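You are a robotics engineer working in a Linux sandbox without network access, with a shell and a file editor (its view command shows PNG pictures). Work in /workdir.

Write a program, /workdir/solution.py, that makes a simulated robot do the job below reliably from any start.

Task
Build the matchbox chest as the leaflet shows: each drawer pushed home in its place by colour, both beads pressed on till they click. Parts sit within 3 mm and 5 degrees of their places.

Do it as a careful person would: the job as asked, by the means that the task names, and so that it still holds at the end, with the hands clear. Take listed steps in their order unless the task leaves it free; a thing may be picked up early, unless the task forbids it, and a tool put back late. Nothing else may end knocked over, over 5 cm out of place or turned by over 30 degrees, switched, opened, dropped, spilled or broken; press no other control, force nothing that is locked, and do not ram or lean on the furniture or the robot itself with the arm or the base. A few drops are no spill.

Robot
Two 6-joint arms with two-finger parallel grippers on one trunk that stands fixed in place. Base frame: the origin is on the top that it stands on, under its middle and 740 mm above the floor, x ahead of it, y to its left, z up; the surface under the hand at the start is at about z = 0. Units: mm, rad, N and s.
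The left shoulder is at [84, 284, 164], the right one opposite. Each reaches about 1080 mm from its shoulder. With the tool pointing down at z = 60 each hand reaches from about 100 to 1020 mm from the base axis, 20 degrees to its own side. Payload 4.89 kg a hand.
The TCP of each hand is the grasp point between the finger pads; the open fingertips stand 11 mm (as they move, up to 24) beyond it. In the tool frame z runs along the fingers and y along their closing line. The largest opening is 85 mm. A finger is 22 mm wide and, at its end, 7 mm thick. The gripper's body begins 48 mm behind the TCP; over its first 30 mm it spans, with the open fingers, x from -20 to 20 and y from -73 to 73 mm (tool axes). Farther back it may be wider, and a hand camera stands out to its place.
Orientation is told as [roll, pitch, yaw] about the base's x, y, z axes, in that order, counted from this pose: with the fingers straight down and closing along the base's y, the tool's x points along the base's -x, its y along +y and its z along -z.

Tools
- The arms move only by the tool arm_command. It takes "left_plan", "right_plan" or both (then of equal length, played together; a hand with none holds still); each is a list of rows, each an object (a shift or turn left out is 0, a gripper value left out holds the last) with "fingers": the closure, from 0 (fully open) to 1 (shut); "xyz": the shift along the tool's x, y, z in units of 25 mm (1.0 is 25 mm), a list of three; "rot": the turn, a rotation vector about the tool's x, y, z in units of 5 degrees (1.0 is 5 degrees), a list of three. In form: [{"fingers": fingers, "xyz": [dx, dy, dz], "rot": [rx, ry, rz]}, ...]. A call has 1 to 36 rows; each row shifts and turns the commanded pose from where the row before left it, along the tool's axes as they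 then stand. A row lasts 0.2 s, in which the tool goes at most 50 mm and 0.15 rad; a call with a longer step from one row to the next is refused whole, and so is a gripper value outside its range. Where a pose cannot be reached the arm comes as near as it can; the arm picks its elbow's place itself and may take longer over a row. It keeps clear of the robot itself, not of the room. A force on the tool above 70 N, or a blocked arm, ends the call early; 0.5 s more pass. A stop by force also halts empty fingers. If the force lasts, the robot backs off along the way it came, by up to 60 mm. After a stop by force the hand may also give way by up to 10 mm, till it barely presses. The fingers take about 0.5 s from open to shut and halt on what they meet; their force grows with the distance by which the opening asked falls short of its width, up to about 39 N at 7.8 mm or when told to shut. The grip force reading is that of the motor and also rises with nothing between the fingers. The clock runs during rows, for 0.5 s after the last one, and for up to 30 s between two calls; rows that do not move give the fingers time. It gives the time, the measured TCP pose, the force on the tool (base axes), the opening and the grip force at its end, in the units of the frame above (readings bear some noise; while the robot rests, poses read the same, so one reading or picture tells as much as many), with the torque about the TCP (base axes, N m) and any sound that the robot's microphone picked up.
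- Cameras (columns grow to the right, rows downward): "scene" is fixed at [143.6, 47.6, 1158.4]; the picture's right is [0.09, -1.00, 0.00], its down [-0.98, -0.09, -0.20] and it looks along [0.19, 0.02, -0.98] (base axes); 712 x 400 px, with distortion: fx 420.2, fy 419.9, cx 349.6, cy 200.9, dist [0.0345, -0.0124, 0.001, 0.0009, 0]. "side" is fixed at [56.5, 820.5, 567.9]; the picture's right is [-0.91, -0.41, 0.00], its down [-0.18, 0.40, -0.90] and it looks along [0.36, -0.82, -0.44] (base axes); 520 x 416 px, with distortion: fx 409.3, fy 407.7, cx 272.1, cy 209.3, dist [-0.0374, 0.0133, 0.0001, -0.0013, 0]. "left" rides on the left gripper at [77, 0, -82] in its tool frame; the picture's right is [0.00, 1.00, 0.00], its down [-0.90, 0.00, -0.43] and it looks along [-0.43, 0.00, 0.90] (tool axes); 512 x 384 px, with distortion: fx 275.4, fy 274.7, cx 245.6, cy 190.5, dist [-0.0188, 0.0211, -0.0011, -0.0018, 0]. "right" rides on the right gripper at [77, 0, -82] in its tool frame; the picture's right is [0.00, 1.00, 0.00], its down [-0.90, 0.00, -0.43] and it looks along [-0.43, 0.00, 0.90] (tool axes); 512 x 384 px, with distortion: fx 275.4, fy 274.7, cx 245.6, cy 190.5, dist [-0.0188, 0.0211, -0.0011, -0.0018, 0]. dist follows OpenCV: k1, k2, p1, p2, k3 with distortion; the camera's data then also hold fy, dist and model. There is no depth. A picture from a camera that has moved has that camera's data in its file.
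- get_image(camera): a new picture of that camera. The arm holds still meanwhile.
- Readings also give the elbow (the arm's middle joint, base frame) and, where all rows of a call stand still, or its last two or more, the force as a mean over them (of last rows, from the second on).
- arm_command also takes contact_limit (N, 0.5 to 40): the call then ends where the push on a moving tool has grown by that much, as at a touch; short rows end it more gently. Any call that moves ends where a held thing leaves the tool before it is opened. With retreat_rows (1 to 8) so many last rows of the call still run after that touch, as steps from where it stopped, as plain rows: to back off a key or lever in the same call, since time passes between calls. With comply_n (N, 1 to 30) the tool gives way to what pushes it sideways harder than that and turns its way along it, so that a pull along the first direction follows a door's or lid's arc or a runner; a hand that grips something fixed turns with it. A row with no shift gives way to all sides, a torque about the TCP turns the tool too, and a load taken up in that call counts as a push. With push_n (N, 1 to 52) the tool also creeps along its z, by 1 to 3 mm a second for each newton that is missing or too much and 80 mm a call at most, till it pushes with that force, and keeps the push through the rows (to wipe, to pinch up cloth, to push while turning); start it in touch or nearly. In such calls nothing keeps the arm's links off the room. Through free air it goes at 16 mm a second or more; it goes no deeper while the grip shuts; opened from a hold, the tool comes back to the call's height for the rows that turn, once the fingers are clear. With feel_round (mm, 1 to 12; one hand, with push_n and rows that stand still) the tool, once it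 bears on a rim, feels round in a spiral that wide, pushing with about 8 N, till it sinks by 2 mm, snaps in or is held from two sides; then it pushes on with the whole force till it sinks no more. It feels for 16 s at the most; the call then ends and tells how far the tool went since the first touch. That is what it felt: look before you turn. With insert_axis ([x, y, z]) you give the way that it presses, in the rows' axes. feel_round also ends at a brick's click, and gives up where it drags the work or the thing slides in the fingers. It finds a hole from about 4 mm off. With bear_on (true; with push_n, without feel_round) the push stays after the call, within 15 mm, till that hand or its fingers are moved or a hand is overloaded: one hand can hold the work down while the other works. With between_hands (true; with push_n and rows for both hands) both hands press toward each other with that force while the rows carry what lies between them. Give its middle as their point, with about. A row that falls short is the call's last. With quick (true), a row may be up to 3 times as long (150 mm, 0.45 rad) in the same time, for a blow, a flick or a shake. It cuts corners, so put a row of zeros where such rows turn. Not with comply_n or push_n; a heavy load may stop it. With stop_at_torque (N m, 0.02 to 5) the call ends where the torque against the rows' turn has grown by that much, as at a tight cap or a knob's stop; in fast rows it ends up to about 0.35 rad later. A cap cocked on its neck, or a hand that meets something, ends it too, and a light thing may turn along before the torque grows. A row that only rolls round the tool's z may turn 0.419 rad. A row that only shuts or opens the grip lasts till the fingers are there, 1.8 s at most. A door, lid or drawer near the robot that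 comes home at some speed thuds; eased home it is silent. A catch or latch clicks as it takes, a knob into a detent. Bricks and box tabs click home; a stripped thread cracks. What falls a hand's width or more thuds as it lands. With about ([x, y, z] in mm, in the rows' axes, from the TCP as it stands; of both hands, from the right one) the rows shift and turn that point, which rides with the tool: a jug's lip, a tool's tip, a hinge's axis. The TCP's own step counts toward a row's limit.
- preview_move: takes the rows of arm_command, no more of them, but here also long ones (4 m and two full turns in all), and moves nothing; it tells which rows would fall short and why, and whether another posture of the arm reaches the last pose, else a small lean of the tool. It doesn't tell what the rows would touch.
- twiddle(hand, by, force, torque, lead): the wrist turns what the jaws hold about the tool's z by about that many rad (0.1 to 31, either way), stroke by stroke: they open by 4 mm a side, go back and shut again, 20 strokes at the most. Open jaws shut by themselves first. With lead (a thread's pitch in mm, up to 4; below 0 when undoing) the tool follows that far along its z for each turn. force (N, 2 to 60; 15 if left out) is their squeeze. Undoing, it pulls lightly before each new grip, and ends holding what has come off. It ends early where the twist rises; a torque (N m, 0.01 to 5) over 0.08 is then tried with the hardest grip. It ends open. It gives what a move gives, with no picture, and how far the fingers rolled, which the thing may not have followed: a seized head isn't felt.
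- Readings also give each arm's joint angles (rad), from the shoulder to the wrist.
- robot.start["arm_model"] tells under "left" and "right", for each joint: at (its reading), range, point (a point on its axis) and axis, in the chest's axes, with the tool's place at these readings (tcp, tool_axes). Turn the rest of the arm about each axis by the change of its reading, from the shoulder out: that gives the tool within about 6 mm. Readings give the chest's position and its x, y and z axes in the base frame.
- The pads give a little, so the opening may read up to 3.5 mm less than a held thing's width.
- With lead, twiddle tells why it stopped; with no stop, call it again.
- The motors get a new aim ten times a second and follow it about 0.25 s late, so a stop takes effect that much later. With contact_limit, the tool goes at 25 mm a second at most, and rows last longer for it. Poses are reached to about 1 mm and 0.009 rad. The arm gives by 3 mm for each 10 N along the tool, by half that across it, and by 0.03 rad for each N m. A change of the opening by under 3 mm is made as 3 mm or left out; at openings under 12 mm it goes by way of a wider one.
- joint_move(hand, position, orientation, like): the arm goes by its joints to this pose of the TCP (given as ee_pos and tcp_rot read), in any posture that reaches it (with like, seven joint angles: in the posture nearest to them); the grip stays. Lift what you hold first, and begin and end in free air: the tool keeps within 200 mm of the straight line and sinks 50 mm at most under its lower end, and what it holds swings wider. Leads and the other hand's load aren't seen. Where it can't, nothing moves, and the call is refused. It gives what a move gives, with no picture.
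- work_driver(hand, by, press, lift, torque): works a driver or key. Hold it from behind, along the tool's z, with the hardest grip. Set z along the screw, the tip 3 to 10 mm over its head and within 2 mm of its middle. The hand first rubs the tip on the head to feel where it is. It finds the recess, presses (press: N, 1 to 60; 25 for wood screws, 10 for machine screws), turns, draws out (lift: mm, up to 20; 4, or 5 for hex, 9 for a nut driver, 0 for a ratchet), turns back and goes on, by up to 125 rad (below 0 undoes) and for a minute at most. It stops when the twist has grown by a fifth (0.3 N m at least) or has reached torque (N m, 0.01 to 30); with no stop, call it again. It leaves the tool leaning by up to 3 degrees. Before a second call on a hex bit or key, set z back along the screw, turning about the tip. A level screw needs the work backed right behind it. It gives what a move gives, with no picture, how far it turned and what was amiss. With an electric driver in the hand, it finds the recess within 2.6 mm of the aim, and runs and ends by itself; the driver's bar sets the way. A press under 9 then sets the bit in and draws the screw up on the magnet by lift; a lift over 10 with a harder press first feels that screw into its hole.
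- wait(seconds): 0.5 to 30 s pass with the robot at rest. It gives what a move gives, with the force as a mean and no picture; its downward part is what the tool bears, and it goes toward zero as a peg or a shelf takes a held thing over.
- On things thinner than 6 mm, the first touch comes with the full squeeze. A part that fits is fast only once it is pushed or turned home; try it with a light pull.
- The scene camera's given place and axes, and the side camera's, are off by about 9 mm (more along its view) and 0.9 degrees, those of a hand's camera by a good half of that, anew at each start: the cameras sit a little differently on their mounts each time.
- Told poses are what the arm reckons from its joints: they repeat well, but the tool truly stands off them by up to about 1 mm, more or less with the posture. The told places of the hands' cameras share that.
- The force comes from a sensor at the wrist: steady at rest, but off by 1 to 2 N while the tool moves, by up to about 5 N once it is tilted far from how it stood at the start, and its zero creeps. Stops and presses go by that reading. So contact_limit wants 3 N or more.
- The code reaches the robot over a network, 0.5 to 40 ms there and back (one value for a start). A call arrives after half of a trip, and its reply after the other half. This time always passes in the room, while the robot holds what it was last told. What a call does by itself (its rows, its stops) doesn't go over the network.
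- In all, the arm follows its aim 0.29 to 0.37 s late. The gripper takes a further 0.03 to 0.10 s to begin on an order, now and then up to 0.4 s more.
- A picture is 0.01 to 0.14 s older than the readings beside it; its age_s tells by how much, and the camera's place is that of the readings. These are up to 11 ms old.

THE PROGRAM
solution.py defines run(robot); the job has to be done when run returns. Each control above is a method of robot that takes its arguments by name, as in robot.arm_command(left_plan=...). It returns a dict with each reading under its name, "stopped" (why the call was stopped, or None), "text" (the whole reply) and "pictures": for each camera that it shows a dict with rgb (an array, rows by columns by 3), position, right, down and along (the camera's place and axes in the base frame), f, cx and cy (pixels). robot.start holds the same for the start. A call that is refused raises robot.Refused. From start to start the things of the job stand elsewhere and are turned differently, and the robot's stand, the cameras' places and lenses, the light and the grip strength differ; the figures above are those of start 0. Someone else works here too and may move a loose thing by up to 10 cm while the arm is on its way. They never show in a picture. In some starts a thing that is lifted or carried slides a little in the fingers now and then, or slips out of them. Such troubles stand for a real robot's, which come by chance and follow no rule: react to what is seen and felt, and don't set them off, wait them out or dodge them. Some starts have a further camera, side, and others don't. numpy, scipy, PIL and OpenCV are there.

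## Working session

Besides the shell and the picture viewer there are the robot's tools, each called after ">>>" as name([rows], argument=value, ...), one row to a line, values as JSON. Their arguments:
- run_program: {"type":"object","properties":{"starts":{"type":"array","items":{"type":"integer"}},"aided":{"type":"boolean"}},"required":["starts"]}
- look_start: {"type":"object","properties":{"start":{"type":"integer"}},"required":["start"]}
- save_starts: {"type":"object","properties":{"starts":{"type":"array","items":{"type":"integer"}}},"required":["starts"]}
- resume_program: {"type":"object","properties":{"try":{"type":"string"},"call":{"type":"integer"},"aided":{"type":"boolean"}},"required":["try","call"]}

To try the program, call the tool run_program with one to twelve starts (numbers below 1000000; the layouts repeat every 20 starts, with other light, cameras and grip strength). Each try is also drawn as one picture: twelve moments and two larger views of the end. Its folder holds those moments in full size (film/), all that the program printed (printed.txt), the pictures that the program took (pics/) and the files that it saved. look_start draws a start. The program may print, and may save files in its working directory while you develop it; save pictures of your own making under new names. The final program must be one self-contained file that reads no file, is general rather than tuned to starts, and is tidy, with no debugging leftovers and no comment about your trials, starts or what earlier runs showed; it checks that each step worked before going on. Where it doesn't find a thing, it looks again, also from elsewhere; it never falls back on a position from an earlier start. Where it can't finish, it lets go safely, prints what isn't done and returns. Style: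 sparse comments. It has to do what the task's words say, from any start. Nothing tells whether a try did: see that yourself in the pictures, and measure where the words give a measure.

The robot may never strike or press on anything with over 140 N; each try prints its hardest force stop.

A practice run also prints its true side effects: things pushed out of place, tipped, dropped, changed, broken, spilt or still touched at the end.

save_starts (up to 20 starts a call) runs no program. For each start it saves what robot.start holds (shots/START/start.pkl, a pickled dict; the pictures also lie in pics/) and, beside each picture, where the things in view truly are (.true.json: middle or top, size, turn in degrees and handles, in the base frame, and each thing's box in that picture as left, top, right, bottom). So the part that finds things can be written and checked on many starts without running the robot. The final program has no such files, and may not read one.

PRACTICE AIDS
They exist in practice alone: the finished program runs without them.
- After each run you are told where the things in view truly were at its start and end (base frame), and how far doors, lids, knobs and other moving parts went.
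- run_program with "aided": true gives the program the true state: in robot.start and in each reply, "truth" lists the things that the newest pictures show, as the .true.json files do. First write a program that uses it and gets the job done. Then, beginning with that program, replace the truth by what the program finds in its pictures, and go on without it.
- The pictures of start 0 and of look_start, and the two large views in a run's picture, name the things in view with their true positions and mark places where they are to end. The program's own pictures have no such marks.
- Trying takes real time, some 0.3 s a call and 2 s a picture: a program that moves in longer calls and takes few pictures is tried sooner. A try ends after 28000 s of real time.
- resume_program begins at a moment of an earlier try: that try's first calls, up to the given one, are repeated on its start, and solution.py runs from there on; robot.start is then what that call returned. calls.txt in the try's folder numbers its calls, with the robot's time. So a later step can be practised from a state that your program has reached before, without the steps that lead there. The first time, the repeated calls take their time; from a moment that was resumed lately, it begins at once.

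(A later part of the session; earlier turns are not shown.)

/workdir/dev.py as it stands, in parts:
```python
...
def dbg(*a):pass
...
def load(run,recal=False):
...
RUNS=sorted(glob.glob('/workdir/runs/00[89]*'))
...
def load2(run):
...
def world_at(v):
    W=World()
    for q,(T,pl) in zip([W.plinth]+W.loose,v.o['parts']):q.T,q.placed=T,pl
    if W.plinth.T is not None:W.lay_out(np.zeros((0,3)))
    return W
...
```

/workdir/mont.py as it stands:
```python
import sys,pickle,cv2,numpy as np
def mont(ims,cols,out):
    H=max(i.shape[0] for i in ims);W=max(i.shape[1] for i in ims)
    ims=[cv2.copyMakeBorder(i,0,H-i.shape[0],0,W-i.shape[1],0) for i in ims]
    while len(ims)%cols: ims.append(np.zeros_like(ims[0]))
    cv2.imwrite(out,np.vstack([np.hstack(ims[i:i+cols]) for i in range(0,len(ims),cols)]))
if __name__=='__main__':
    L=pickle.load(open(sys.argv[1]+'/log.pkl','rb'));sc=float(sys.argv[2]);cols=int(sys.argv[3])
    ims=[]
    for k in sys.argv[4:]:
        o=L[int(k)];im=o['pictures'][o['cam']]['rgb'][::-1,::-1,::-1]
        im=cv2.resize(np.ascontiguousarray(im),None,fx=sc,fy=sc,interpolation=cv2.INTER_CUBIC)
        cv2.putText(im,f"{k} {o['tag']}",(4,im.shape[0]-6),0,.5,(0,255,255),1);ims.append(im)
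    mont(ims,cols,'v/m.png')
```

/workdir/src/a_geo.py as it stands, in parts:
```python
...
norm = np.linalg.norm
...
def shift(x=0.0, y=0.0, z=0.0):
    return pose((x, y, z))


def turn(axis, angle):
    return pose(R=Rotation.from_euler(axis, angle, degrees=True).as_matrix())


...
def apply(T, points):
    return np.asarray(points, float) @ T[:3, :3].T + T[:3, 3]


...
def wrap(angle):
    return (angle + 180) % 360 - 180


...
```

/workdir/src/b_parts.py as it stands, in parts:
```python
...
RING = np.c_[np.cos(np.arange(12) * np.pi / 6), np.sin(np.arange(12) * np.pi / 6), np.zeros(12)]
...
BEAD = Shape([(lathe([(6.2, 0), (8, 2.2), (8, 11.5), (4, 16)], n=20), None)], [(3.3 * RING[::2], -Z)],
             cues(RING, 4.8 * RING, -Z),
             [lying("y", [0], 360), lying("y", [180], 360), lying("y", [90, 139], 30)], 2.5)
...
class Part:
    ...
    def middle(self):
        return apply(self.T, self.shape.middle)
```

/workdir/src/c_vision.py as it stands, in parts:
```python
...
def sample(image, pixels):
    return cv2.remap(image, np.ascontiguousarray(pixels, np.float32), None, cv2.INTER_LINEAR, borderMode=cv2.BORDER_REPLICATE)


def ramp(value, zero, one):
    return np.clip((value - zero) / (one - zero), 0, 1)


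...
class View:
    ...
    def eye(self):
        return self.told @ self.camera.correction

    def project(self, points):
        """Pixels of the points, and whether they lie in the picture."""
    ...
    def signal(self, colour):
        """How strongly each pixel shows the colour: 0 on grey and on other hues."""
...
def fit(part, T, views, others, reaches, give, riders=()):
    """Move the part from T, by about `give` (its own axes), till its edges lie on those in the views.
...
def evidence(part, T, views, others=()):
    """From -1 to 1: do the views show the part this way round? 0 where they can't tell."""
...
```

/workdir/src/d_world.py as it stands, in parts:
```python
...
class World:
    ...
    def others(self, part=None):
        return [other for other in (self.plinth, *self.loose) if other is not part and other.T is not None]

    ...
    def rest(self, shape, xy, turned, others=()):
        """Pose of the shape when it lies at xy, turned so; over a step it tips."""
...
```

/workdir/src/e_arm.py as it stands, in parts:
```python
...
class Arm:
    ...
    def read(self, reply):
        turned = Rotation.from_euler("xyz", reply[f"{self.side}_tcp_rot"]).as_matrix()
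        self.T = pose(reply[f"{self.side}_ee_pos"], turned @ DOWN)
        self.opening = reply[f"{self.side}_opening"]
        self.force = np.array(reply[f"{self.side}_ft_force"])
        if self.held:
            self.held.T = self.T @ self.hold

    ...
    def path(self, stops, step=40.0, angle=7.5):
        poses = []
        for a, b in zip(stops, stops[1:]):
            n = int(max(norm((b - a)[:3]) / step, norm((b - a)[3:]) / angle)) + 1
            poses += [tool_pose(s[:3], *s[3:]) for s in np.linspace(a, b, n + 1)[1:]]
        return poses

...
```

View /workdir/v/m.png

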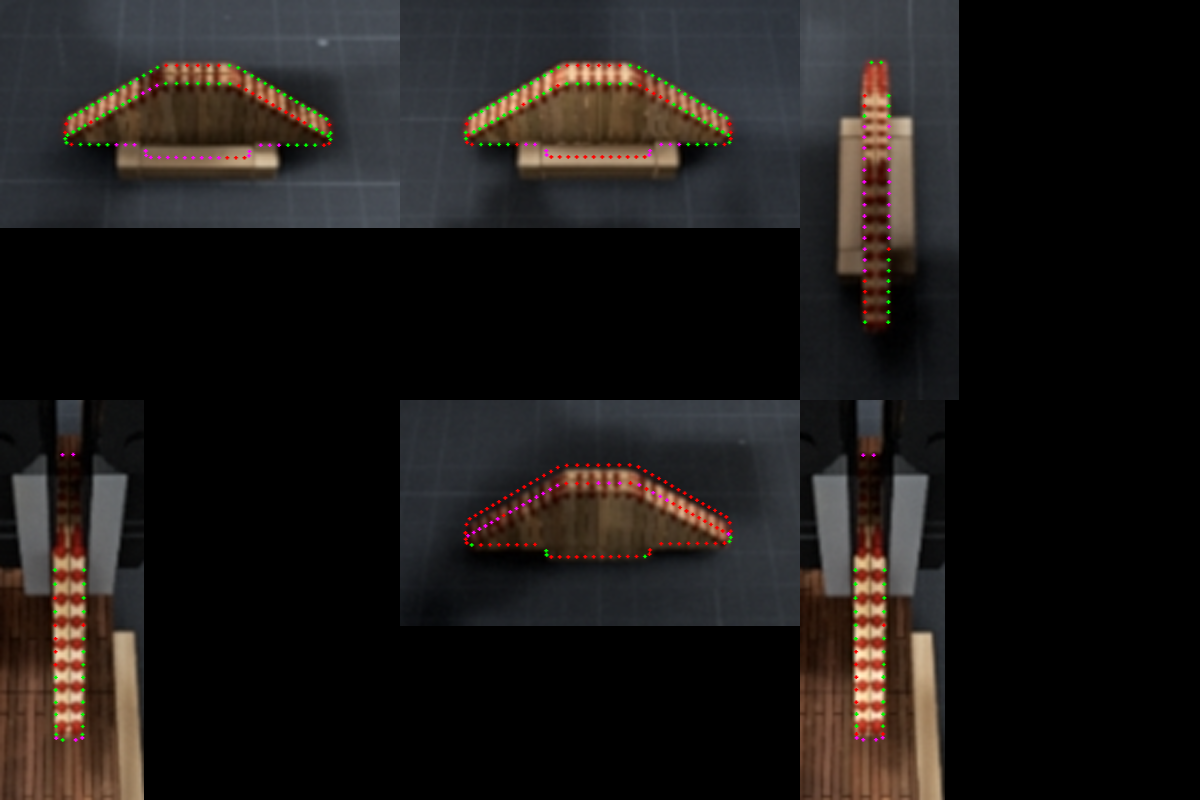

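```bash
cd /workdir && awk '/===== 5/{f=1} f' runs/017_start6/dbg.txt | grep -av "best\|settle\|support\|chest \[" | cut -c1-175 | awk '{k=$0; sub(/^[^]]*\]/,"",k); if(!(k in s)){s[k]=1; print}}' | head -100
```

```text
[350 417s p79] ===== 5 right bead
[353 422s p79] reach right [ 171. -109.   88.  180.   20.    0.] (row 6: the arm would meet the robot's body; short by 12.0 mm and 0.08
[366 453s p83] examined bead [ 179.  -109.2   20.7] y-90 t0 0.88 4
[368 453s p83] plan right cost 0.0 30 [60. -0. -0.] [ 0. -0.  0.]
[380 466s p87] hover bead [ 0.    0.1  -0.06] [0.12 0.  ] 0.91
[383 471s p87] down [-0.13  0.28  0.12] [ 0.5 -0.3  0.7]
[389 478s p88] in hand bead 2 [0.   0.   0.44] [ 0. -0.  0.] 0.2
[392 483s p88] insert bead (0, 0) left 1.3 short 2 [0.09 0.08 1.3 ] [-0.2 -1.   2.9]
[399 491s p88] touch -0.2000225523734116 [ 0.4 -0.2  0.6]
[400 493s p88] HEARD heard: snap
[400 493s p88] press 25 -1.9000225523734287 [-3.9 -3.6 25.6]
[411 501s p91] verify bead 0 [ 0.11 -0.    0.88] 0.6 0.9
[411 501s p91] ===== 6 crest
[419 515s p93] examined crest [233.9 225.2  32.5] y-90 t0 0.62 2
[421 515s p93] plan left cost 0.0 19.2 [-90.  -0.   0.] [-90.  -0.   0.]
[433 527s p97] hover crest [-0.09 -0.42  0.06] [0.43 0.14] 0.42
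[436 532s p97] down [-0.27  0.19  0.44] [0.1 0.3 0.7]
[442 539s p98] in hand crest 2 [0.05 0.66 0.41] [ 0.19 -0.   -0.01] 0.54
[445 544s p98] insert crest (0, 0) left -0.46 short 0 [ 0.05 -0.71 -0.46] [-0.2  1.4  2.9]
[457 554s p101] verify crest 0 [ 0.07 -0.74 -0.16] 0.6 0.58
[457 554s p101] ===== 7 blue drawer of storey 1
[465 571s p103] examined blue drawer [ 428.  -226.6   22.3] y107 t0 0.85 2
[467 571s p103] plan right cost 9.5 60.4 [ 17. -15.  -0.] [180. -15.   0.]
[479 591s p107] hover blue drawer [-0.01  0.4  -0.18] [0.43 0.05] 0.91
[482 596s p107] down [ 0.14  0.08 -0.06] [ 0.3 -1.1 -0.1]
[488 607s p108] in hand blue drawer 2 [ 0.02 -0.25 -0.28] [0.01 0.7  0.03] 0.82
[495 616s p108] push [8. 0. 0.] [-0.3  0.5 -0.3]
[496 619s p108] insert blue drawer (0, 0) left 29.75 short 30 [-29.75  -0.18   0.92] [ 1.1 -0.8 -0.1]
[505 636s p108] push [18.  0.  0.] [-0.8 -0.2  0.2]
[507 640s p108] push [10.1  0.   0. ] [-0.2  0.  -0.5]
[509 643s p108] push [8. 0. 0.] [-0.2 -0.2  0.2]
[511 645s p108] push [3. 0. 0.] [-2.7  0.1  0. ]
[511 645s p108] pushed [ 0.95  0.22 -0.8 ] [-1.4 -0.7  0. ]
[522 655s p111] verify blue drawer 0 [-0.02 -0.19  0.1 ] 0.0 0.59
[522 655s p111] ===== 8 green drawer of storey 1
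[528 664s p113] examined green drawer [ 341.  -378.9   22.4] y-159 t1 0.91 2
[530 664s p113] plan right cost 0.0 60.4 [-69.  19.   0.] [ 0. 20.  0.]
[533 671s p114] hover green drawer [ 0.27 -0.16 -0.37] [0.49 0.17] 0.77
[536 676s p114] down [-0.02  0.1   0.25] [ 1.3 -0.7  0.1]
[542 683s p115] in hand green drawer 2 [-4.21 -0.02  4.28] [-0.01 -3.21  0.  ] 0.15
[542 683s p115] in hand green drawer 5 [-4.38 -0.02  6.91] [-0.   -7.64  0.  ] 0.26
[542 683s p115] SLID
[543 684s p115] TROUBLE the right arm was stopped in row 2 (right hand): the force on the tool changed by as much as was asked; the commanded pose now lies on the row's line, 
[546 688s p116] in hand green drawer 5 [ 0.43 -0.07  5.24] [-0.02 -4.26 -0.01] 0.2
[552 694s p116] reach right [ 252. -302.  120.   30.   10.   12.] (row 11: the arm would meet the robot's body; short by 23.0 mm and 0.0
[553 694s p116] reach right [ 252. -302.  120.   30.   10.   12.] (row 13: the arm would meet the robot's body; short by 22.0 mm and 0.0
[554 694s p116] reach right [ 252. -302.  120.   30.   10.   12.] (row 15: the arm would meet the robot's body; short by 24.0 mm and 0.0
[555 694s p116] reach right [ 252. -302.  120.   30.   10.   12.] (row 16: the arm would meet the robot's body; short by 22.0 mm and 0.0
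[556 694s p116] reach right [ 232. -283.  122.   60.   12.   -5.] (row 8: the arm would meet the robot's body; short by 11.0 mm and 0.03
[557 694s p116] reach right [ 232. -283.  122.   60.   12.   -5.] (row 11: the arm would meet the robot's body; short by 16.0 mm and 0.0
[558 694s p116] reach right [ 232. -283.  122.   60.   12.   -5.] (row 15: the arm would meet the robot's body; short by 3.0 mm and 0.0 
[559 694s p116] reach right [ 232. -283.  122.   60.   12.   -5.] (row 17: the arm would meet the robot's body; short by 16.0 mm and 0.0
[560 694s p116] reach right [ 258. -326.  112.    0.    0.   24.] (row 10: the arm would meet the robot's body; short by 43.0 mm and 0.0
[561 694s p116] reach right [ 258. -326.  112.    0.    0.   24.] (row 12: the arm would meet the robot's body; short by 44.0 mm and 0.0
[562 694s p116] reach right [ 258. -326.  112.    0.    0.   24.] (row 14: the arm would meet the robot's body; short by 38.0 mm and 0.0
[563 694s p116] reach right [ 258. -326.  112.    0.    0.   24.] (row 15: the arm would meet the robot's body; short by 43.0 mm and 0.0
[569 704s p118] examined green drawer [ 236.9 -288.7   22. ] y-38 t1 0.92 2
[570 704s p118] reach right [ 221. -309.   84.   52.    9.    0.] (row 14: the arm would meet the robot's body; short by 37.0 mm and 0.0
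[572 704s p118] reach right [ 221. -310.   87.   52.    9.    0.] (row 14: the arm would meet the robot's body; short by 37.0 mm and 0.0
[574 704s p118] reach right [ 223. -307.   84. -128.  -14.   -0.] (row 12: the arm would meet the robot's body; short by 47.0 mm and 0.0
[576 704s p118] reach right [ 330. -500.  270.   -0.   -0.    0.] (row 2: the arm would meet the robot's body; short by 55.0 mm and 0.24
[577 704s p118] reach right [ 330. -500.  270.   -0.   -0.    0.] (row 4: the arm would meet the robot's body; short by 32.0 mm and 0.15
[580 717s p118] reach left [ 221. -309.   84.   52.    9.    0.] (row 17: the arm would meet the other arm; short by 45.0 mm and 0.0 ra
[582 717s p118] reach left [ 221. -310.   87.   52.    9.    0.] (row 17: the arm would meet the other arm; short by 46.0 mm and 0.0 ra
[584 717s p118] reach left [ 223. -307.   84. -128.  -14.   -0.] (row 21: the arm would meet the other arm; short by 4.0 mm and 0.0 rad
[586 717s p118] reach right [ 221. -309.   84.   52.    9.    0.] (row 11: the arm would meet the robot's body; short by 37.0 mm and 0.0
[588 717s p118] reach right [193.  70.  85.   0.  -0.   0.] (row 14: the arm would meet the robot's body; short by 29.0 mm and 0.0
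[590 717s p118] reach right [196.  60.  85.  30.  -0.   0.] (row 14: the arm would meet the robot's body; short by 29.0 mm and 0.0
[592 717s p118] reach right [196.  80.  85. -30.  -0.   0.] (row 14: the arm would meet the robot's body; short by 29.0 mm and 0.0
[594 717s p118] reach right [204.  52.  85.  60.  -0.   0.] (row 14: the arm would meet the robot's body; short by 29.0 mm and 0.0
[596 717s p118] reach right [204.  88.  85. -60.  -0.   0.] (row 14: the arm would meet the robot's body; short by 29.0 mm and 0.0
[598 717s p118] reach right [214.  49.  85.  90.  -0.   0.] (row 14: the arm would meet the robot's body; short by 29.0 mm and 0.0
[600 717s p118] reach right [214.  91.  85. -90.  -0.   0.] (row 10: the arm would meet the robot's body; short by 29.0 mm and 0.0
[602 717s p118] reach right [ 221. -310.   87.   52.    9.    0.] (row 11: the arm would meet the robot's body; short by 37.0 mm and 0.0
[604 717s p118] reach right [193.  70.  88.   0.  -0.   0.] (row 14: the arm would meet the robot's body; short by 24.0 mm and 0.0
[606 717s p118] reach right [196.  60.  88.  30.  -0.   0.] (row 14: the arm would meet the robot's body; short by 24.0 mm and 0.0
[608 717s p118] reach right [196.  80.  88. -30.  -0.   0.] (row 14: the arm would meet the robot's body; short by 24.0 mm and 0.0
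[610 717s p118] reach right [204.  52.  88.  60.  -0.   0.] (row 14: the arm would meet the robot's body; short by 24.0 mm and 0.0
[612 717s p118] reach right [204.  88.  88. -60.  -0.   0.] (row 14: the arm would meet the robot's body; short by 24.0 mm and 0.0
[614 717s p118] reach right [214.  49.  88.  90.  -0.   0.] (row 14: the arm would meet the robot's body; short by 24.0 mm and 0.0
[616 717s p118] reach right [214.  91.  88. -90.  -0.   0.] (row 10: the arm would meet the robot's body; short by 24.0 mm and 0.0
[647 717s p118] reach right [214.  70.  84.   0.  -0.   0.] (row 14: the arm would meet the robot's body; short by 14.0 mm and 0.0
[649 717s p118] reach right [214.  70.  84.  30.  -0.   0.] (row 14: the arm would meet the robot's body; short by 14.0 mm and 0.0
[651 717s p118] reach right [214.  70.  84. -30.  -0.   0.] (row 14: the arm would meet the robot's body; short by 14.0 mm and 0.0
[653 717s p118] reach right [214.  70.  84.  60.  -0.   0.] (row 14: the arm would meet the robot's body; short by 14.0 mm and 0.0
[655 717s p118] reach right [214.  70.  84. -60.  -0.   0.] (row 14: the arm would meet the robot's body; short by 14.0 mm and 0.0
[657 717s p118] reach right [214.  70.  84.  90.  -0.   0.] (row 14: the arm would meet the robot's body; short by 14.0 mm and 0.0
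[659 717s p118] reach right [214.  70.  84. -90.  -0.   0.] (row 14: the arm would meet the robot's body; short by 14.0 mm and 0.0
[661 717s p118] reach right [214.  70.  89.   0.  -0.   0.] (row 14: the arm would meet the robot's body; short by 8.0 mm and 0.0 
[663 717s p118] reach right [214.  70.  89.  30.  -0.   0.] (row 14: the arm would meet the robot's body; short by 8.0 mm and 0.0 
[665 717s p118] reach right [214.  70.  89. -30.  -0.   0.] (row 14: the arm would meet the robot's body; short by 8.0 mm and 0.0 
[667 717s p118] reach right [214.  70.  89.  60.  -0.   0.] (row 14: the arm would meet the robot's body; short by 8.0 mm and 0.0 
[669 717s p118] reach right [214.  70.  89. -60.  -0.   0.] (row 14: the arm would meet the robot's body; short by 8.0 mm and 0.0 
[671 717s p118] reach right [214.  70.  89.  90.  -0.   0.] (row 14: the arm would meet the robot's body; short by 8.0 mm and 0.0 
[673 717s p118] reach right [214.  70.  89. -90.  -0.   0.] (row 14: the arm would meet the robot's body; short by 8.0 mm and 0.0 
[689 717s p118] staging right [52. -1.  0.] [-0. -0.  0.] [214.  70.  12.]
[692 730s p119] hover green drawer [-0.35  0.38 -0.04] [0.52 0.27] 0.83
[695 735s p119] down [ 0.67 -0.23  2.36] [ 0.4 -0.4 -0.6]
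[701 742s p120] in hand green drawer 2 [ 0.24  0.39 -0.17] [-0.02 -0.07  0.01] 0.76
[713 763s p122] examined green drawer [344.5 130.2  22. ] y-91 t1 0.85 2
```

```bash
cd /workdir && awk '/===== 12/{f=1} f' runs/017_start4/dbg.txt | grep -av "best\|settle\|support\|chest \[" | cut -c1-175 | head -24; grep -a "plan \|staging" runs/017_start4/dbg.txt | sed -n '8,18p;$p' | cut -c1-120; grep -a "SLID" -B1 runs/017_start{3,4,6,9,12}/dbg.txt | cut -c1-140
```

```text
[1125 1192s p159] ===== 12 red drawer of storey 3
[1133 1206s p161] examined red drawer [ 388.1 -418.9   21.8] y-90 t0 0.87 2
[1134 1206s p161] reach right [ 351. -419.   81.    0.   20.    0.] (row 5: joint 6 at its end (1 is at the shoulder); short by 12.0 mm an
[1135 1206s p161] reach right [ 361. -419.   84.    0.   10.    0.] (row 5: joint 6 at its end (1 is at the shoulder); short by 12.0 mm an
[1136 1206s p161] reach right [ 351. -419.   81.    0.   20.    0.] (row 5: joint 6 at its end (1 is at the shoulder); short by 12.0 mm an
[1137 1206s p161] reach right [ 350. -419.   84.    0.   20.    0.] (row 5: joint 6 at its end (1 is at the shoulder); short by 12.0 mm an
[1138 1206s p161] reach right [ 372. -419.   85.    0.    0.    0.] (row 5: joint 6 at its end (1 is at the shoulder); short by 12.0 mm an
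[1139 1206s p161] reach right [ 361. -419.   84.    0.   10.    0.] (row 5: joint 6 at its end (1 is at the shoulder); short by 12.0 mm an
[1140 1206s p161] reach right [ 361. -419.   87.    0.   10.    0.] (row 5: joint 6 at its end (1 is at the shoulder); short by 12.0 mm an
[1141 1206s p161] reach right [ 350. -419.   84.    0.   20.    0.] (row 5: joint 6 at its end (1 is at the shoulder); short by 12.0 mm an
[1142 1206s p161] reach right [ 341. -419.   76.    0.   30.    0.] (row 5: joint 6 at its end (1 is at the shoulder); short by 12.0 mm an
[1143 1206s p161] reach right [ 372. -419.   85.    0.    0.    0.] (row 5: joint 6 at its end (1 is at the shoulder); short by 12.0 mm an
[1144 1206s p161] reach right [ 372. -419.   88.    0.    0.    0.] (row 5: joint 6 at its end (1 is at the shoulder); short by 12.0 mm an
[1145 1206s p161] reach right [ 361. -419.   87.    0.   10.    0.] (row 5: joint 6 at its end (1 is at the shoulder); short by 12.0 mm an
[1148 1213s p161] reach left [ 351. -419.   81.    0.   20.    0.] (row 20: the arm would meet the other arm; short by 13.0 mm and 0.0 ra
[1149 1213s p161] reach left [ 361. -419.   84.    0.   10.    0.] (row 20: the arm would meet the other arm; short by 31.0 mm and 0.0 ra
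[1150 1213s p161] reach left [ 351. -419.   81.    0.   20.    0.] (row 20: the arm would meet the other arm; short by 13.0 mm and 0.0 ra
[1151 1213s p161] reach left [ 350. -419.   84.    0.   20.    0.] (row 20: the arm would meet the other arm; short by 11.0 mm and 0.0 ra
[1152 1213s p161] reach left [ 372. -419.   85.    0.    0.    0.] (row 20: the arm would meet the other arm; short by 16.0 mm and 0.0 ra
[1153 1213s p161] reach left [ 361. -419.   84.    0.   10.    0.] (row 20: the arm would meet the other arm; short by 31.0 mm and 0.0 ra
[1154 1213s p161] reach left [ 361. -419.   87.    0.   10.    0.] (row 20: the arm would meet the other arm; short by 31.0 mm and 0.0 ra
[1155 1213s p161] reach left [ 350. -419.   84.    0.   20.    0.] (row 20: the arm would meet the other arm; short by 11.0 mm and 0.0 ra
[1156 1213s p161] reach left [ 341. -419.   76.    0.   30.    0.] (row 18: the arm would meet the other arm; short by 53.0 mm and 0.0 ra
[1157 1213s p161] reach left [ 372. -419.   85.    0.    0.    0.] (row 20: the arm would meet the other arm; short by 16.0 mm and 0.0 ra
[475 564s p97] plan right cost 2.0 60.4 [-19.  -0.   0.] [-0. -0.  0.]
[570 652s p107] staging right [ 0. -0.  1.] [-0. -0.  0.] [384. 131.  12.]
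[595 686s p111] plan right cost 0.0 60.4 [-46.  19.   0.] [-0. 20.  0.]
[781 807s p119] staging right [14.  0.  0.] [-0. -0.  0.] [ 393. -399.   12.]
[832 845s p123] staging right [ 2. 20.  0.] [-0. 20.  0.] [264.  71.  12.]
[886 888s p127] staging right [-0. 10.  0.] [-0. 10.  0.] [ 393. -419.   12.]
[912 921s p131] plan left cost 0.0 60.4 [-0. 20.  0.] [-0. 20.  0.]
[978 1006s p141] plan right cost 0.0 60.4 [137.  20.  -0.] [-0. 20.  0.]
[1067 1120s p151] plan left cost 0.0 60.4 [-1. 20.  0.] [-0. 20.  0.]
[1162 1213s p161] staging right [ 0. 10.  0.] [-0. 10.  0.] [ 393. -419.   12.]
[1214 1249s p165] staging right [ 0. 10.  0.] [-0. 10.  0.] [ 393. -419.   12.]
[2243 1979s p250] plan right cost 1.0 60.4 [-0. 10.  0.] [-0. 10.  0.]
runs/017_start3/dbg.txt-[130 166s p37] in hand storey 2 [ 0.03  0.19 -4.75] [-0.11  0.02 -0.06] 0.83
runs/017_start3/dbg.txt:[130 166s p37] SLID
--
runs/017_start3/dbg.txt-[361 474s p82] in hand bead 2 [ 0.   -0.   -1.95] [ 0. -0.  0.] 0.2
runs/017_start3/dbg.txt:[361 474s p82] SLID
--
runs/017_start3/dbg.txt-[481 621s p105] in hand blue drawer 2 [ 0.73  0.18 -1.65] [-0.02  3.91  0.01] 0.66
runs/017_start3/dbg.txt:[481 621s p105] SLID
--
runs/017_start3/dbg.txt-[563 698s p112] in hand green drawer 2 [ 0.32 -0.05 -3.43] [ 0.01  6.21 -0.01] 0.5
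runs/017_start3/dbg.txt:[563 698s p112] SLID
--
runs/017_start4/dbg.txt-[207 250s p51] in hand storey 2 [  0.09  -0.46 -10.93] [-0.26  0.03  0.03] 0.82
runs/017_start4/dbg.txt:[207 250s p51] SLID
--
runs/017_start4/dbg.txt-[304 379s p70] in hand bead 2 [-0.    0.   -5.14] [ 0.  0. -0.] 0.38
runs/017_start4/dbg.txt:[304 379s p70] SLID
--
runs/017_start4/dbg.txt-[582 669s p109] in hand green drawer 2 [-0.25  0.14 -2.97] [-0.    4.01  0.01] 0.56
runs/017_start4/dbg.txt:[582 669s p109] SLID
--
runs/017_start4/dbg.txt-[1088 1146s p156] in hand green drawer 2 [ 0.21 -0.03 -0.2 ] [ 0.07  2.42 -0.03] 0.73
runs/017_start4/dbg.txt:[1088 1146s p156] SLID
--
runs/017_start4/dbg.txt-[1486 1443s p187] in hand red drawer 2 [ 0.84  0.34 -0.28] [ 0.   -2.56 -0.  ] 0.47
runs/017_start4/dbg.txt:[1486 1443s p187] SLID
--
runs/017_start4/dbg.txt-[2015 1811s p230] in hand red drawer 2 [1.07 0.14 0.03] [ 0.   -2.71  0.  ] 0.49
runs/017_start4/dbg.txt:[2015 1811s p230] SLID
--
runs/017_start4/dbg.txt-[2067 1847s p234] in hand red drawer 2 [ 1.33  0.13 -0.01] [ 0.02 -2.7  -0.03] 0.48
runs/017_start4/dbg.txt:[2067 1847s p234] SLID
--
runs/017_start4/dbg.txt-[2119 1882s p238] in hand red drawer 2 [ 0.05  0.08 -1.11] [-0.01  2.51  0.02] 0.62
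runs/017_start4/dbg.txt:[2119 1882s p238] SLID
--
runs/017_start4/dbg.txt-[2171 1918s p242] in hand red drawer 2 [ 1.06 -0.07  0.1 ] [ 0.01 -2.38 -0.01] 0.52
runs/017_start4/dbg.txt:[2171 1918s p242] SLID
--
runs/017_start6/dbg.txt-[542 683s p115] in hand green drawer 5 [-4.38 -0.02  6.91] [-0.   -7.64  0.  ] 0.26
runs/017_start6/dbg.txt:[542 683s p115] SLID
--
runs/017_start6/dbg.txt-[546 688s p116] in hand green drawer 5 [ 0.43 -0.07  5.24] [-0.02 -4.26 -0.01] 0.2
runs/017_start6/dbg.txt:[546 688s p116] SLID
--
runs/017_start6/dbg.txt-[745 793s p127] in hand green drawer 2 [-0.65 -0.4   1.97] [-0.04  0.12 -0.06] 0.47
runs/017_start6/dbg.txt:[745 793s p127] SLID
--
runs/017_start9/dbg.txt-[1242 1542s p200] in hand crest 2 [ 0.39 -0.97 -1.35] [-0.23  0.01 -0.06] 0.32
runs/017_start9/dbg.txt:[1242 1542s p200] SLID
--
runs/017_start9/dbg.txt-[1293 1599s p210] in hand blue drawer 2 [0.94 0.22 0.11] [-0.01  2.96  0.02] 0.53
runs/017_start9/dbg.txt:[1293 1599s p210] SLID
--
runs/017_start12/dbg.txt-[698 934s p141] in hand green drawer 2 [ 0.4   0.44 -6.4 ] [ 0.02  4.99 -0.02] 0.56
runs/017_start12/dbg.txt:[698 934s p141] SLID
```

```bash
cd /workdir && awk '/===== 5/{f=1} /===== 6/{f=0} f' runs/017_start9/dbg.txt | grep -av "best\|settle\|support\|chest \[\|lost\|found again" | cut -c1-150 | awk '{k=$0; sub(/^[^]]*\]/,"",k); if(!(k in s)){s[k]=1; print}}' | grep -av reach | head -50; echo; awk '/===== 5/{f=1} /===== 6/{f=0} f' runs/017_start12/dbg.txt | grep -av "best\|settle\|support\|chest \[" | cut -c1-150 | head -24; python3 -c "
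import pickle;d=pickle.load(open('shots/0/start.pkl','rb'));m=d['arm_model']['right']
print(m if not isinstance(m,dict) else {k:v for k,v in m.items()})"
```

```text
[335 440s p80] ===== 5 right bead
[382 472s p84] examined bead [ 214.4 -216.6    7.8] y-126 t90 0.68 4
[391 493s p84] dragged bead [ 214.4 -216.6    7.8] y-126 t90 [-40.   0.   0.] 0 0
[436 543s p92] examined bead [ 203.5 -219.9    7.9] y-138 t90 0.66 4
[445 564s p92] dragged bead [ 203.5 -219.9    7.9] y-138 t90 [-40.   0.   0.] 0 0
[490 612s p100] examined bead [ 202.7 -219.7    7.9] y-139 t90 0.58 4
[499 635s p100] dragged bead [ 202.7 -219.7    7.9] y-139 t90 [-40.   0.   0.] 0 0
[544 685s p108] examined bead [ 201.6 -219.1    7.8] y-139 t90 0.69 4
[553 710s p108] dragged bead [ 201.6 -219.1    7.8] y-139 t90 [-40.   0.   0.] 0 0
[599 765s p116] examined bead [ 201.2 -217.5    7.6] y-139 t90 0.7 4
[608 793s p116] dragged bead [ 201.2 -217.5    7.6] y-139 t90 [-40.   0.   0.] 0 0
[662 849s p124] examined bead [ 197.9 -216.6    7.6] y-139 t90 0.64 4
[689 889s p124] dragged bead [ 197.9 -216.6    7.6] y-139 t90 [-40.   0.   0.] 0 0
[734 944s p132] examined bead [ 197.3 -215.     7.8] y-139 t90 0.66 4
[770 988s p132] dragged bead [ 197.3 -215.     7.8] y-139 t90 [-40.   0.   0.] 0 0
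[816 1044s p140] examined bead [ 190.3 -217.5    7.7] y-152 t90 0.79 4
[862 1081s p140] dragged bead [ 190.3 -217.5    7.7] y-152 t90 [-40.   0.   0.] 0 0
[909 1141s p148] examined bead [ 190.3 -217.4    7.7] y-151 t90 0.68 4
[955 1177s p148] dragged bead [ 190.3 -217.4    7.7] y-151 t90 [-40.   0.   0.] 0 0
[1001 1235s p156] examined bead [ 189.5 -216.2    7.6] y30 t90 0.69 4
[1004 1235s p156] plan right cost 9.2 30 [120. -15.  -0.] [90. 75.  0.]
[1016 1251s p160] hover bead [ 0.33  0.1  -0.55] [0.64 0.  ] 0.73
[1019 1257s p160] down [-0.23  0.22  0.14] [1.  1.1 0.3]
[1028 1269s p161] insert bead (0, 0) left 11.26 short 5 [-0.21 -0.22 11.26] [1.4 0.4 2.9]
[1032 1274s p161] insert bead (1, 0) left 9.88 short 5 [0.51 0.22 9.88] [2.3 1.7 2.6]
[1036 1279s p161] insert bead (-1, 0) left 9.46 short 5 [-0.53  0.    9.46] [1.4 1.1 2.6]
[1040 1285s p161] insert bead (0, 1) left 8.04 short 5 [-0.07  0.49  8.04] [1.6 1.2 2. ]
[1047 1296s p161] touch 1.6605373287002294 [0.8 1.1 1.5]
[1048 1298s p161] press 25 1.2605373287002237 [-4.5 -0.6 23.9]
[1049 1300s p161] press 38 1.2605373287002237 [-5.5 -1.6 38.7]
[1050 1302s p161] press 50 1.1605373287002294 [-7.6 -2.3 49.3]
[1061 1311s p164] verify bead 0 [ 0.24  0.68 11.89] 0.1 0.92
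[1066 1318s p164] touch -2.22699702360444 [1.2 0.6 1.7]
[1067 1320s p164] press 25 -2.526997023604423 [-4.3 -1.7 24.3]
[1068 1322s p164] press 38 -2.6269970236044458 [-7.6 -2.8 37. ]
[1069 1324s p164] press 50 -2.72699702360444 [-10.1  -3.8  49.8]
[1080 1333s p167] verify bead 0 [ 0.88  0.7  11.91] 0.1 0.8
[1080 1333s p167] verify bead 7 [ 0.83  0.76 12.13] 0.1 0.88
[1085 1340s p167] touch -2.4488427299222906 [1.6 0.5 1.5]
[1086 1342s p167] press 25 -2.8488427299222963 [-3.7 -1.7 24.1]
[1087 1344s p167] press 38 -2.9488427299222906 [-5.2 -2.4 36.6]
[1088 1346s p167] press 50 -2.7488427299222735 [-9.3 -3.6 49.5]
[1099 1355s p170] verify bead 0 [ 0.54  0.62 -0.86] 0.2 0.13
[1099 1355s p170] verify bead 7 [ 1.23  0.73 12.11] 0.2 0.92
[1104 1362s p170] touch -2.2845498342768735 [1.7 1.  2. ]
[1105 1363s p170] press 25 -2.584549834276885 [-3.9 -1.6 27. ]
[1106 1365s p170] press 38 -2.684549834276879 [-5.3 -2.6 39.5]
[1107 1367s p170] press 50 -2.7845498342768735 [-7.4 -3.2 49.5]
[1118 1376s p173] verify bead 0 [0.38 0.59 0.35] 0.2 0.12
[1118 1376s p173] verify bead 7 [ 1.65  0.79 12.01] 0.2 0.91

[404 514s p90] ===== 5 right bead
[420 552s p94] examined bead [141.9 -45.1   8.5] y173 t139 0.8 4
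[423 561s p94] reach left [137. -82.  65. -97. -34.  -0.] (row 19: the arm would meet the other arm; short by 41.0 mm and 0.0 ra
[424 561s p94] reach left [138. -79.  67. -97. -34.  -0.] (row 19: the arm would meet the other arm; short by 40.0 mm and 0.0 ra
[425 561s p94] reach left [137. -82.  65. -97. -34.  -0.] (row 19: the arm would meet the other arm; short by 41.0 mm and 0.0 ra
[426 561s p94] reach left [138. -78.  68. -97. -34.  -0.] (row 19: the arm would meet the other arm; short by 39.0 mm and 0.0 ra
[427 561s p94] reach left [137. -82.  65.  83.  34.   0.] (row 18: the arm would meet the other arm; short by 41.0 mm and 0.0 ra
[428 561s p94] reach left [138. -79.  67. -97. -34.  -0.] (row 19: the arm would meet the other arm; short by 40.0 mm and 0.0 ra
[429 561s p94] reach left [138. -79.  67.  83.  34.   0.] (row 18: the arm would meet the other arm; short by 40.0 mm and 0.0 ra
[430 561s p94] reach left [138. -78.  68. -97. -34.  -0.] (row 19: the arm would meet the other arm; short by 39.0 mm and 0.0 ra
[431 561s p94] reach left [137. -82.  65.  83.  34.   0.] (row 18: the arm would meet the other arm; short by 41.0 mm and 0.0 ra
[432 561s p94] reach left [138. -78.  68.  83.  34.   0.] (row 18: the arm would meet the other arm; short by 39.0 mm and 0.0 ra
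[433 561s p94] reach left [138. -79.  67.  83.  34.   0.] (row 18: the arm would meet the other arm; short by 40.0 mm and 0.0 ra
[434 561s p94] reach left [138. -78.  68.  83.  34.   0.] (row 18: the arm would meet the other arm; short by 39.0 mm and 0.0 ra
[435 561s p94] reach right [137. -82.  65. -97. -34.  -0.] (row 18: the arm would meet the robot's body; short by 33.0 mm and 0.0
[436 561s p94] reach right [137. -82.  65.  83.  34.   0.] (row 17: the arm would meet the robot's body; short by 33.0 mm and 0.0
[437 561s p94] reach right [138. -79.  67. -97. -34.  -0.] (row 18: the arm would meet the robot's body; short by 31.0 mm and 0.0
[438 561s p94] reach right [137. -82.  65. -97. -34.  -0.] (row 18: the arm would meet the robot's body; short by 33.0 mm and 0.0
[439 561s p94] reach right [138. -78.  68. -97. -34.  -0.] (row 18: the arm would meet the robot's body; short by 30.0 mm and 0.0
[440 561s p94] reach right [138. -79.  67.  83.  34.   0.] (row 17: the arm would meet the robot's body; short by 31.0 mm and 0.0
[441 561s p94] reach right [137. -82.  65.  83.  34.   0.] (row 17: the arm would meet the robot's body; short by 33.0 mm and 0.0
[442 561s p94] reach right [138. -79.  67. -97. -34.  -0.] (row 18: the arm would meet the robot's body; short by 31.0 mm and 0.0
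[443 561s p94] reach right [138. -78.  68.  83.  34.   0.] (row 17: the arm would meet the robot's body; short by 30.0 mm and 0.0
[444 561s p94] reach right [138. -78.  68. -97. -34.  -0.] (row 18: the arm would meet the robot's body; short by 30.0 mm and 0.0
{'at': [0.11641, 0.10751, 0.0, 1.58092, 1.68843, 1.5708, 0.11606], 'range': [[-2.96706, 2.96706], [-1.65806, 1.95477], [0.0, 0.0], [0.03491, 2.86234], [-1.15192, 4.76475], [-2.96706, 2.96706], [-3.05433, 3.05433]], 'point': [[60.0, -420.0, 0.0], [44.0, -282.9, 0.0], [44.0, -282.9, 0.0], [104.5, -407.7, 422.6], [491.2, -362.5, 376.5], [476.4, -236.4, 376.5], [575.7, -224.8, 276.5]], 'axis': [[0.0, 0.0, 1.0], [-0.1161, 0.9932, 0.0], [0.0, 0.0, 0.0], [-0.1161, 0.9932, 0.0], [0.1161, -0.9932, 0.0], [-0.9932, -0.1161, 0.0001], [-0.0001, 0.0, -1.0]], 'slides': [False, False, False, False, False, False, False], 'tcp': [575.7, -224.8, 134.5], 'tool_axes': [[-1.0, -0.0003, 0.0001], [-0.0003, 1.0, 0.0], [-0.0001, 0.0, -1.0]]}
```

```bash
cd /workdir && cat > t18.py <<'EOF'
from dev import *
import dev
V,c=load2('017_start9');ims=[]
def crop(v,m,r=15,size=200):
    px=v.project(np.array([m,m+[0,0,r],m+[r,0,0],m+[0,r,0]]))[0];R=norm(px[1:]-px[0],axis=1).max()
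    M=np.array([[-size/2/R,0,size/2+px[0,0]*size/2/R],[0,-size/2/R,size/2+px[0,1]*size/2/R]])
    return cv2.warpAffine(np.ascontiguousarray(v.rgb[...,::-1]),M,(size,size),flags=cv2.INTER_CUBIC)
if __name__=='__main__':
  for a in (80,136,152):
    vs=V[a:a+4];W=world_at(V[a+4]);W0=world_at(V[a]);p=[b for b in W0.beads if not b.placed][0]
    ims+=[crop(v,p.middle) for v in vs];out=[]
    for ts in BEAD.rests:
        for t in ts:
            g=W0.rest(BEAD,p.middle[:2],t);sw=.5+8*norm(g[:2,2]);T,s=fit(p,g,vs,W0.others(p),(7,3,1.5),(5,5,5,sw,.5,sw))
            out.append((round(s,2),round(evidence(p,T,vs),2),int(np.degrees(np.arccos(T[2,2]))),int(np.degrees(np.arctan2(T[1,2],T[0,2])))))
    print(a,[tuple(map(float,o)) for o in sorted(out)[::-1][:9]],[ (t['centre'],t['yaw'],t['tilt']) for t in vs[0].o['truth'] if 'bead' in t['name']])
  ims+=[crop(V[i],np.array([389,-177.5,132])) for i in (160,161,162,163)]
  print([ (t['centre'],t['yaw'],t['tilt']) for i in (160,161) for t in V[i].o['truth'] if 'bead' in t['name']])
  mont(ims,8,'v/m.png')
EOF
python3 t18.py
```

```text
80 [(0.54, 0.67, 89.0, -35.0), (0.51, 0.0, 89.0, 118.0), (0.49, 0.0, 0.0, 106.0), (0.48, 0.0, 90.0, -45.0), (0.47, -0.29, 89.0, 148.0), (0.45, 0.0, 90.0, 93.0), (0.45, 0.0, 90.0, 70.0), (0.44, -0.18, 89.0, 175.0), (0.42, -0.64, 89.0, -6.0)] [([389.0, -62.0, 122.0], 48.0, 0), ([214.0, -217.0, 8.0], -128.0, 90)]
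136 [(0.7, 0.43, 90.0, -61.0), (0.66, 0.0, 89.0, 118.0), (0.6, 0.05, 90.0, -77.0), (0.6, 0.0, 90.0, 93.0), (0.59, 0.0, 0.0, -8.0), (0.52, 0.0, 89.0, -43.0), (0.51, 0.0, 89.0, 68.0), (0.5, -0.59, 89.0, -112.0), (0.45, -0.66, 90.0, 24.0)] [([389.0, -62.0, 122.0], 48.0, 0), ([190.0, -218.0, 8.0], -148.0, 90)]
152 [(0.69, 0.0, 89.0, 119.0), (0.65, -0.2, 90.0, -58.0), (0.59, 0.0, 89.0, 94.0), (0.57, -0.44, 90.0, -79.0), (0.56, 0.0, 0.0, -45.0), (0.55, 0.0, 89.0, 67.0), (0.51, 0.0, 89.0, -42.0), (0.49, -0.63, 89.0, -112.0), (0.49, -0.66, 90.0, 141.0)] [([389.0, -62.0, 122.0], 48.0, 0), ([190.0, -218.0, 8.0], -148.0, 90)]
[([389.0, -62.0, 122.0], 48.0, 0), ([390.0, -177.0, 150.0], 163.0, 180), ([389.0, -62.0, 122.0], 48.0, 0), ([390.0, -176.0, 132.0], 159.0, 180)]
```

View /workdir/v/m.png

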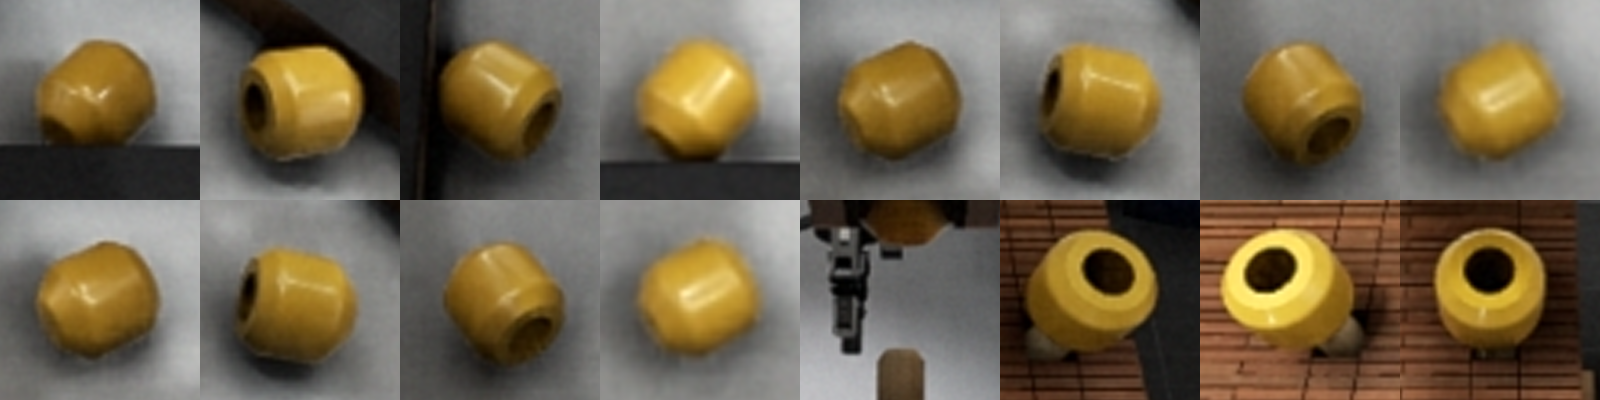

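```bash
cd /workdir && cat > t19.py <<'EOF'
from dev import *
import re
def sets():
    f='/tmp/beadsets.pkl'
    if os.path.exists(f):return pickle.load(open(f,'rb'))
    S=[]
    for run in RUNS:
        V,cams=load(run)
        for c in {tuple(v.thing['centre']) for v in V if v.tag=='bead'}:
            g=[v for v in V if v.tag=='bead' and tuple(v.thing['centre'])==c];S.append((run[-7:],g[:4],g[0].thing))
    for run in sorted(glob.glob('runs/01[567]*')):
        V,c=load2(os.path.abspath(run))
        for l in open(run+'/dbg.txt'):
            m=re.match(r'\[\d+ \d+s p(\d+)\] examined bead \[(.*?)\].* (\d+)$',l.strip())
            if m:
                n,k=int(m[1]),int(m[3]);pos=np.array(m[2].split(),float);g=V[n-k:n]
                ts=[t for v in g for t in v.o['truth'] or [] if 'bead' in t['name']]
                S.append((run[-7:],g,min(ts,key=lambda t:norm(t['centre']-pos))))
    for _,g,_ in S:
        for v in g:v.o=None;v.fingers=[]
    import dev
    pickle.dump(S,open(f,'wb'));return S
W=World()
def holes(centre,axes,views):
    """darkness"""
    tot=np.zeros(len(axes))
    for v in views:
        sig=v.signal('yellow');sight=v.eye[:3,3]-centre;sight/=norm(sight)
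        a=np.cross(sight,Z);a/=norm(a);b=np.cross(sight,a)
        disc=np.c_[RING[:,:2]]@[a,b]
        body=np.median(sample(sig,v.project(centre+np.array([2.5*disc,5*disc]))[0]))
        mouth=centre-7.6*axes
        dark=sample(sig,v.project(mouth[:,None]+1.2*disc[::2])[0]).mean(1)
        facing=-axes@sight
        tot+=ramp(facing,.3,.5)*(ramp(dark/body,.75,.35)-.25)
    return tot
if __name__=='__main__':
  for name,g,t in sets():
    p=Part('bead',BEAD,'yellow');c=np.array(t['centre'],float)+[1,-1,0]
    T,s=fit(p,shift(*c)@shift(*-BEAD.middle),g,(),(7,3,1.5),(5,5,5,.5,.5,.5));c=apply(T,BEAD.middle)
    C=[(0,0),(180,0)]+[(tip,y) for tip in(90,139) for y in range(-180,180,6)]
    axes=np.array([turn('yz',k)[:3,2] for k in C]);h=holes(c,axes,g);k=h.argmax()
    far=axes@axes[k]<.75
    print(name,len(g),'true',t['tilt'],wrap(t['yaw']+90),'up %.2f'%s,'best',C[k],'%.2f'%h[k],'next',C[np.flatnonzero(far)[h[far].argmax()]],'%.2f'%h[far].max())
EOF
OMP_NUM_THREADS=1 python3 t19.py
```

```text
start12 3 true 139 88.0 up 0.63 best (139, -102) 2.03 next (90, -42) 0.07
start12 3 true 0 -121.0 up 0.74 best (90, 54) 0.27 next (90, -60) 0.09
_start3 3 true 0 86.0 up 0.71 best (90, -60) 0.02 next (0, 0) 0.00
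_start3 3 true 90 -176.0 up 0.71 best (90, -72) 0.32 next (90, 72) 0.13
start10 3 true 0 -147.0 up 0.74 best (90, 66) 0.32 next (90, -60) 0.20
start10 3 true 0 -12.0 up 0.69 best (90, 54) 0.02 next (90, -54) 0.01
start15 3 true 0 114.0 up 0.89 best (0, 0) 0.00 next (90, -180) 0.00
start15 3 true 0 130.0 up 0.86 best (90, 90) 0.14 next (90, 30) 0.12
start17 3 true 0 155.0 up 0.84 best (90, -54) 0.34 next (139, 72) 0.25
start17 3 true 0 22.0 up 0.86 best (90, -54) 0.29 next (139, 72) 0.25
_start5 3 true 0 -76.0 up 0.86 best (90, -36) 0.28 next (90, -78) 0.22
_start5 3 true 0 -152.0 up 0.89 best (180, 0) 0.25 next (90, -66) 0.23
_start7 3 true 0 46.0 up 0.89 best (90, -48) 0.09 next (90, 42) 0.01
_start7 3 true 90 -180.0 up 0.66 best (90, -78) 0.24 next (90, 78) 0.22
_start9 3 true 0 168.0 up 0.76 best (90, 54) 0.04 next (90, -48) 0.02
_start9 3 true 90 -38.0 up 0.69 best (90, 54) 0.39 next (90, -54) 0.33
_start0 4 true 0 -75.0 up 0.84 best (90, -42) 1.11 next (90, -132) 1.10
_start0 4 true 0 50.0 up 0.86 best (90, -132) 1.06 next (90, -90) 0.68
_start2 4 true 0 179.0 up 0.78 best (90, -132) 1.03 next (90, 42) 0.93
_start2 4 true 0 79.0 up 0.80 best (90, -132) 1.05 next (90, -174) 0.85
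_start4 4 true 0 -157.0 up 0.54 best (90, -138) 1.02 next (90, -96) 0.58
_start4 4 true 0 56.0 up 0.56 best (90, -138) 1.07 next (90, 132) 0.65
_start1 4 true 0 25.0 up 0.88 best (90, -12) 1.04 next (90, -126) 0.62
_start1 4 true 0 8.0 up 0.85 best (90, -132) 0.96 next (90, -42) 0.78
start12 4 true 0 -121.0 up 0.79 best (90, -174) 1.06 next (90, -36) 0.78
start12 4 true 139 88.0 up 0.48 best (139, -126) 2.25 next (90, -180) 0.57
start12 4 true 87 103.0 up 0.58 best (90, -108) 0.75 next (90, -66) 0.75
start12 4 true 0 111.0 up 0.78 best (90, -144) 0.95 next (90, 174) 0.84
_start3 4 true 0 86.0 up 0.92 best (90, -132) 0.96 next (90, -180) 0.75
_start3 4 true 90 -176.0 up 0.65 best (90, 30) 0.80 next (90, -114) 0.75
_start4 4 true 0 56.0 up 0.83 best (90, -132) 1.14 next (90, -174) 0.58
_start4 4 true 0 -157.0 up 0.60 best (90, -132) 0.99 next (90, 48) 0.73
_start6 4 true 0 161.0 up 0.83 best (90, -42) 1.23 next (90, -132) 1.20
_start6 4 true 0 -80.0 up 0.88 best (90, -132) 0.91 next (90, -174) 0.75
_start9 4 true 0 168.0 up 0.79 best (90, -132) 1.14 next (90, 42) 0.84
_start9 4 true 90 -38.0 up 0.49 best (90, -138) 1.17 next (90, -180) 1.16
_start9 4 true 90 -44.0 up 0.54 best (90, -138) 1.09 next (90, -42) 1.06
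_start9 4 true 90 -44.0 up 0.52 best (90, -42) 1.04 next (90, -138) 1.02
_start9 4 true 90 -44.0 up 0.52 best (90, -42) 1.04 next (90, -138) 1.01
_start9 4 true 87 -45.0 up 0.55 best (90, -42) 1.05 next (90, -138) 0.93
_start9 4 true 90 -45.0 up 0.52 best (90, -42) 1.03 next (90, -138) 0.79
_start9 4 true 87 -46.0 up 0.56 best (90, -138) 1.15 next (90, -42) 1.04
_start9 4 true 90 -58.0 up 0.59 best (90, -42) 1.05 next (90, -138) 0.76
_start9 4 true 90 -58.0 up 0.56 best (90, -48) 1.05 next (90, -138) 0.86
_start9 4 true 90 -58.0 up 0.56 best (90, -48) 1.04 next (90, -138) 0.74
_start9 4 true 90 -154.0 up 0.49 best (90, -138) 0.99 next (90, -180) 0.75
```

```bash
cd /workdir && python3 - <<'EOF'
s=open('t19.py').read()
a=s.index('def holes');b=s.index("if __name__")
s=s[:a]+'''def holes(centre,axes,views):
    tot=np.zeros(len(axes))
    a=np.cross(axes,[.01,.02,1]);a/=norm(a,axis=1,keepdims=True);disc=RING[None,:,:1]*a[:,None]+RING[None,:,1:2]*np.cross(axes,a)[:,None]
    for v in views:
        sight=v.eye[:3,3]-centre;sight/=norm(sight)
        mouth=(centre-8*axes)[:,None]
        dark,light=(sample(v.rgb[...,0].astype(np.float32),v.project(mouth+r*disc)[0]) for r in(1.6,4.9))
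        facing=-axes@sight
        tot+=ramp(facing,.2,.4)*ramp(dark.mean(1)/np.percentile(light,25,axis=1),.9,.4)
    return tot
'''+s[b:]
open('t19.py','w').write(s)
EOF
OMP_NUM_THREADS=1 python3 t19.py | awk '{ if ($4==0 && $(NF-4)<0.2) n++; else print } END {print n " upright with score<0.2"}'
```

```text
start12 3 true 139 88.0 up 0.63 best (139, -96) 2.70 next (0, 0) 0.00
_start3 3 true 90 -176.0 up 0.71 best (90, 6) 0.12 next (0, 0) 0.00
_start7 3 true 90 -180.0 up 0.66 best (90, 0) 0.53 next (0, 0) 0.00
_start9 3 true 90 -38.0 up 0.69 best (90, -36) 0.30 next (0, 0) 0.00
start12 4 true 139 88.0 up 0.48 best (139, -120) 3.00 next (0, 0) 0.00
start12 4 true 87 103.0 up 0.58 best (90, -90) 1.00 next (0, 0) 0.00
_start3 4 true 90 -176.0 up 0.65 best (90, -12) 1.00 next (0, 0) 0.00
_start9 4 true 90 -38.0 up 0.49 best (90, -42) 1.54 next (139, -54) 0.02
_start9 4 true 90 -44.0 up 0.54 best (90, -48) 1.50 next (139, -60) 0.11
_start9 4 true 90 -44.0 up 0.52 best (90, -48) 1.41 next (139, -60) 0.05
_start9 4 true 90 -44.0 up 0.52 best (90, -42) 1.53 next (139, -60) 0.05
_start9 4 true 87 -45.0 up 0.55 best (90, -48) 1.47 next (139, -24) 0.00
_start9 4 true 90 -45.0 up 0.52 best (90, -48) 1.51 next (139, -54) 0.01
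_start9 4 true 87 -46.0 up 0.56 best (90, -48) 1.44 next (139, -60) 0.02
_start9 4 true 90 -58.0 up 0.59 best (90, -54) 0.95 next (139, -36) 0.01
_start9 4 true 90 -58.0 up 0.56 best (90, -48) 1.03 next (139, -36) 0.00
_start9 4 true 90 -58.0 up 0.56 best (90, -54) 0.85 next (139, -60) 0.05
_start9 4 true 90 -154.0 up 0.49 best (90, -168) 1.00 next (0, 0) 0.00
28 upright with score<0.2
```

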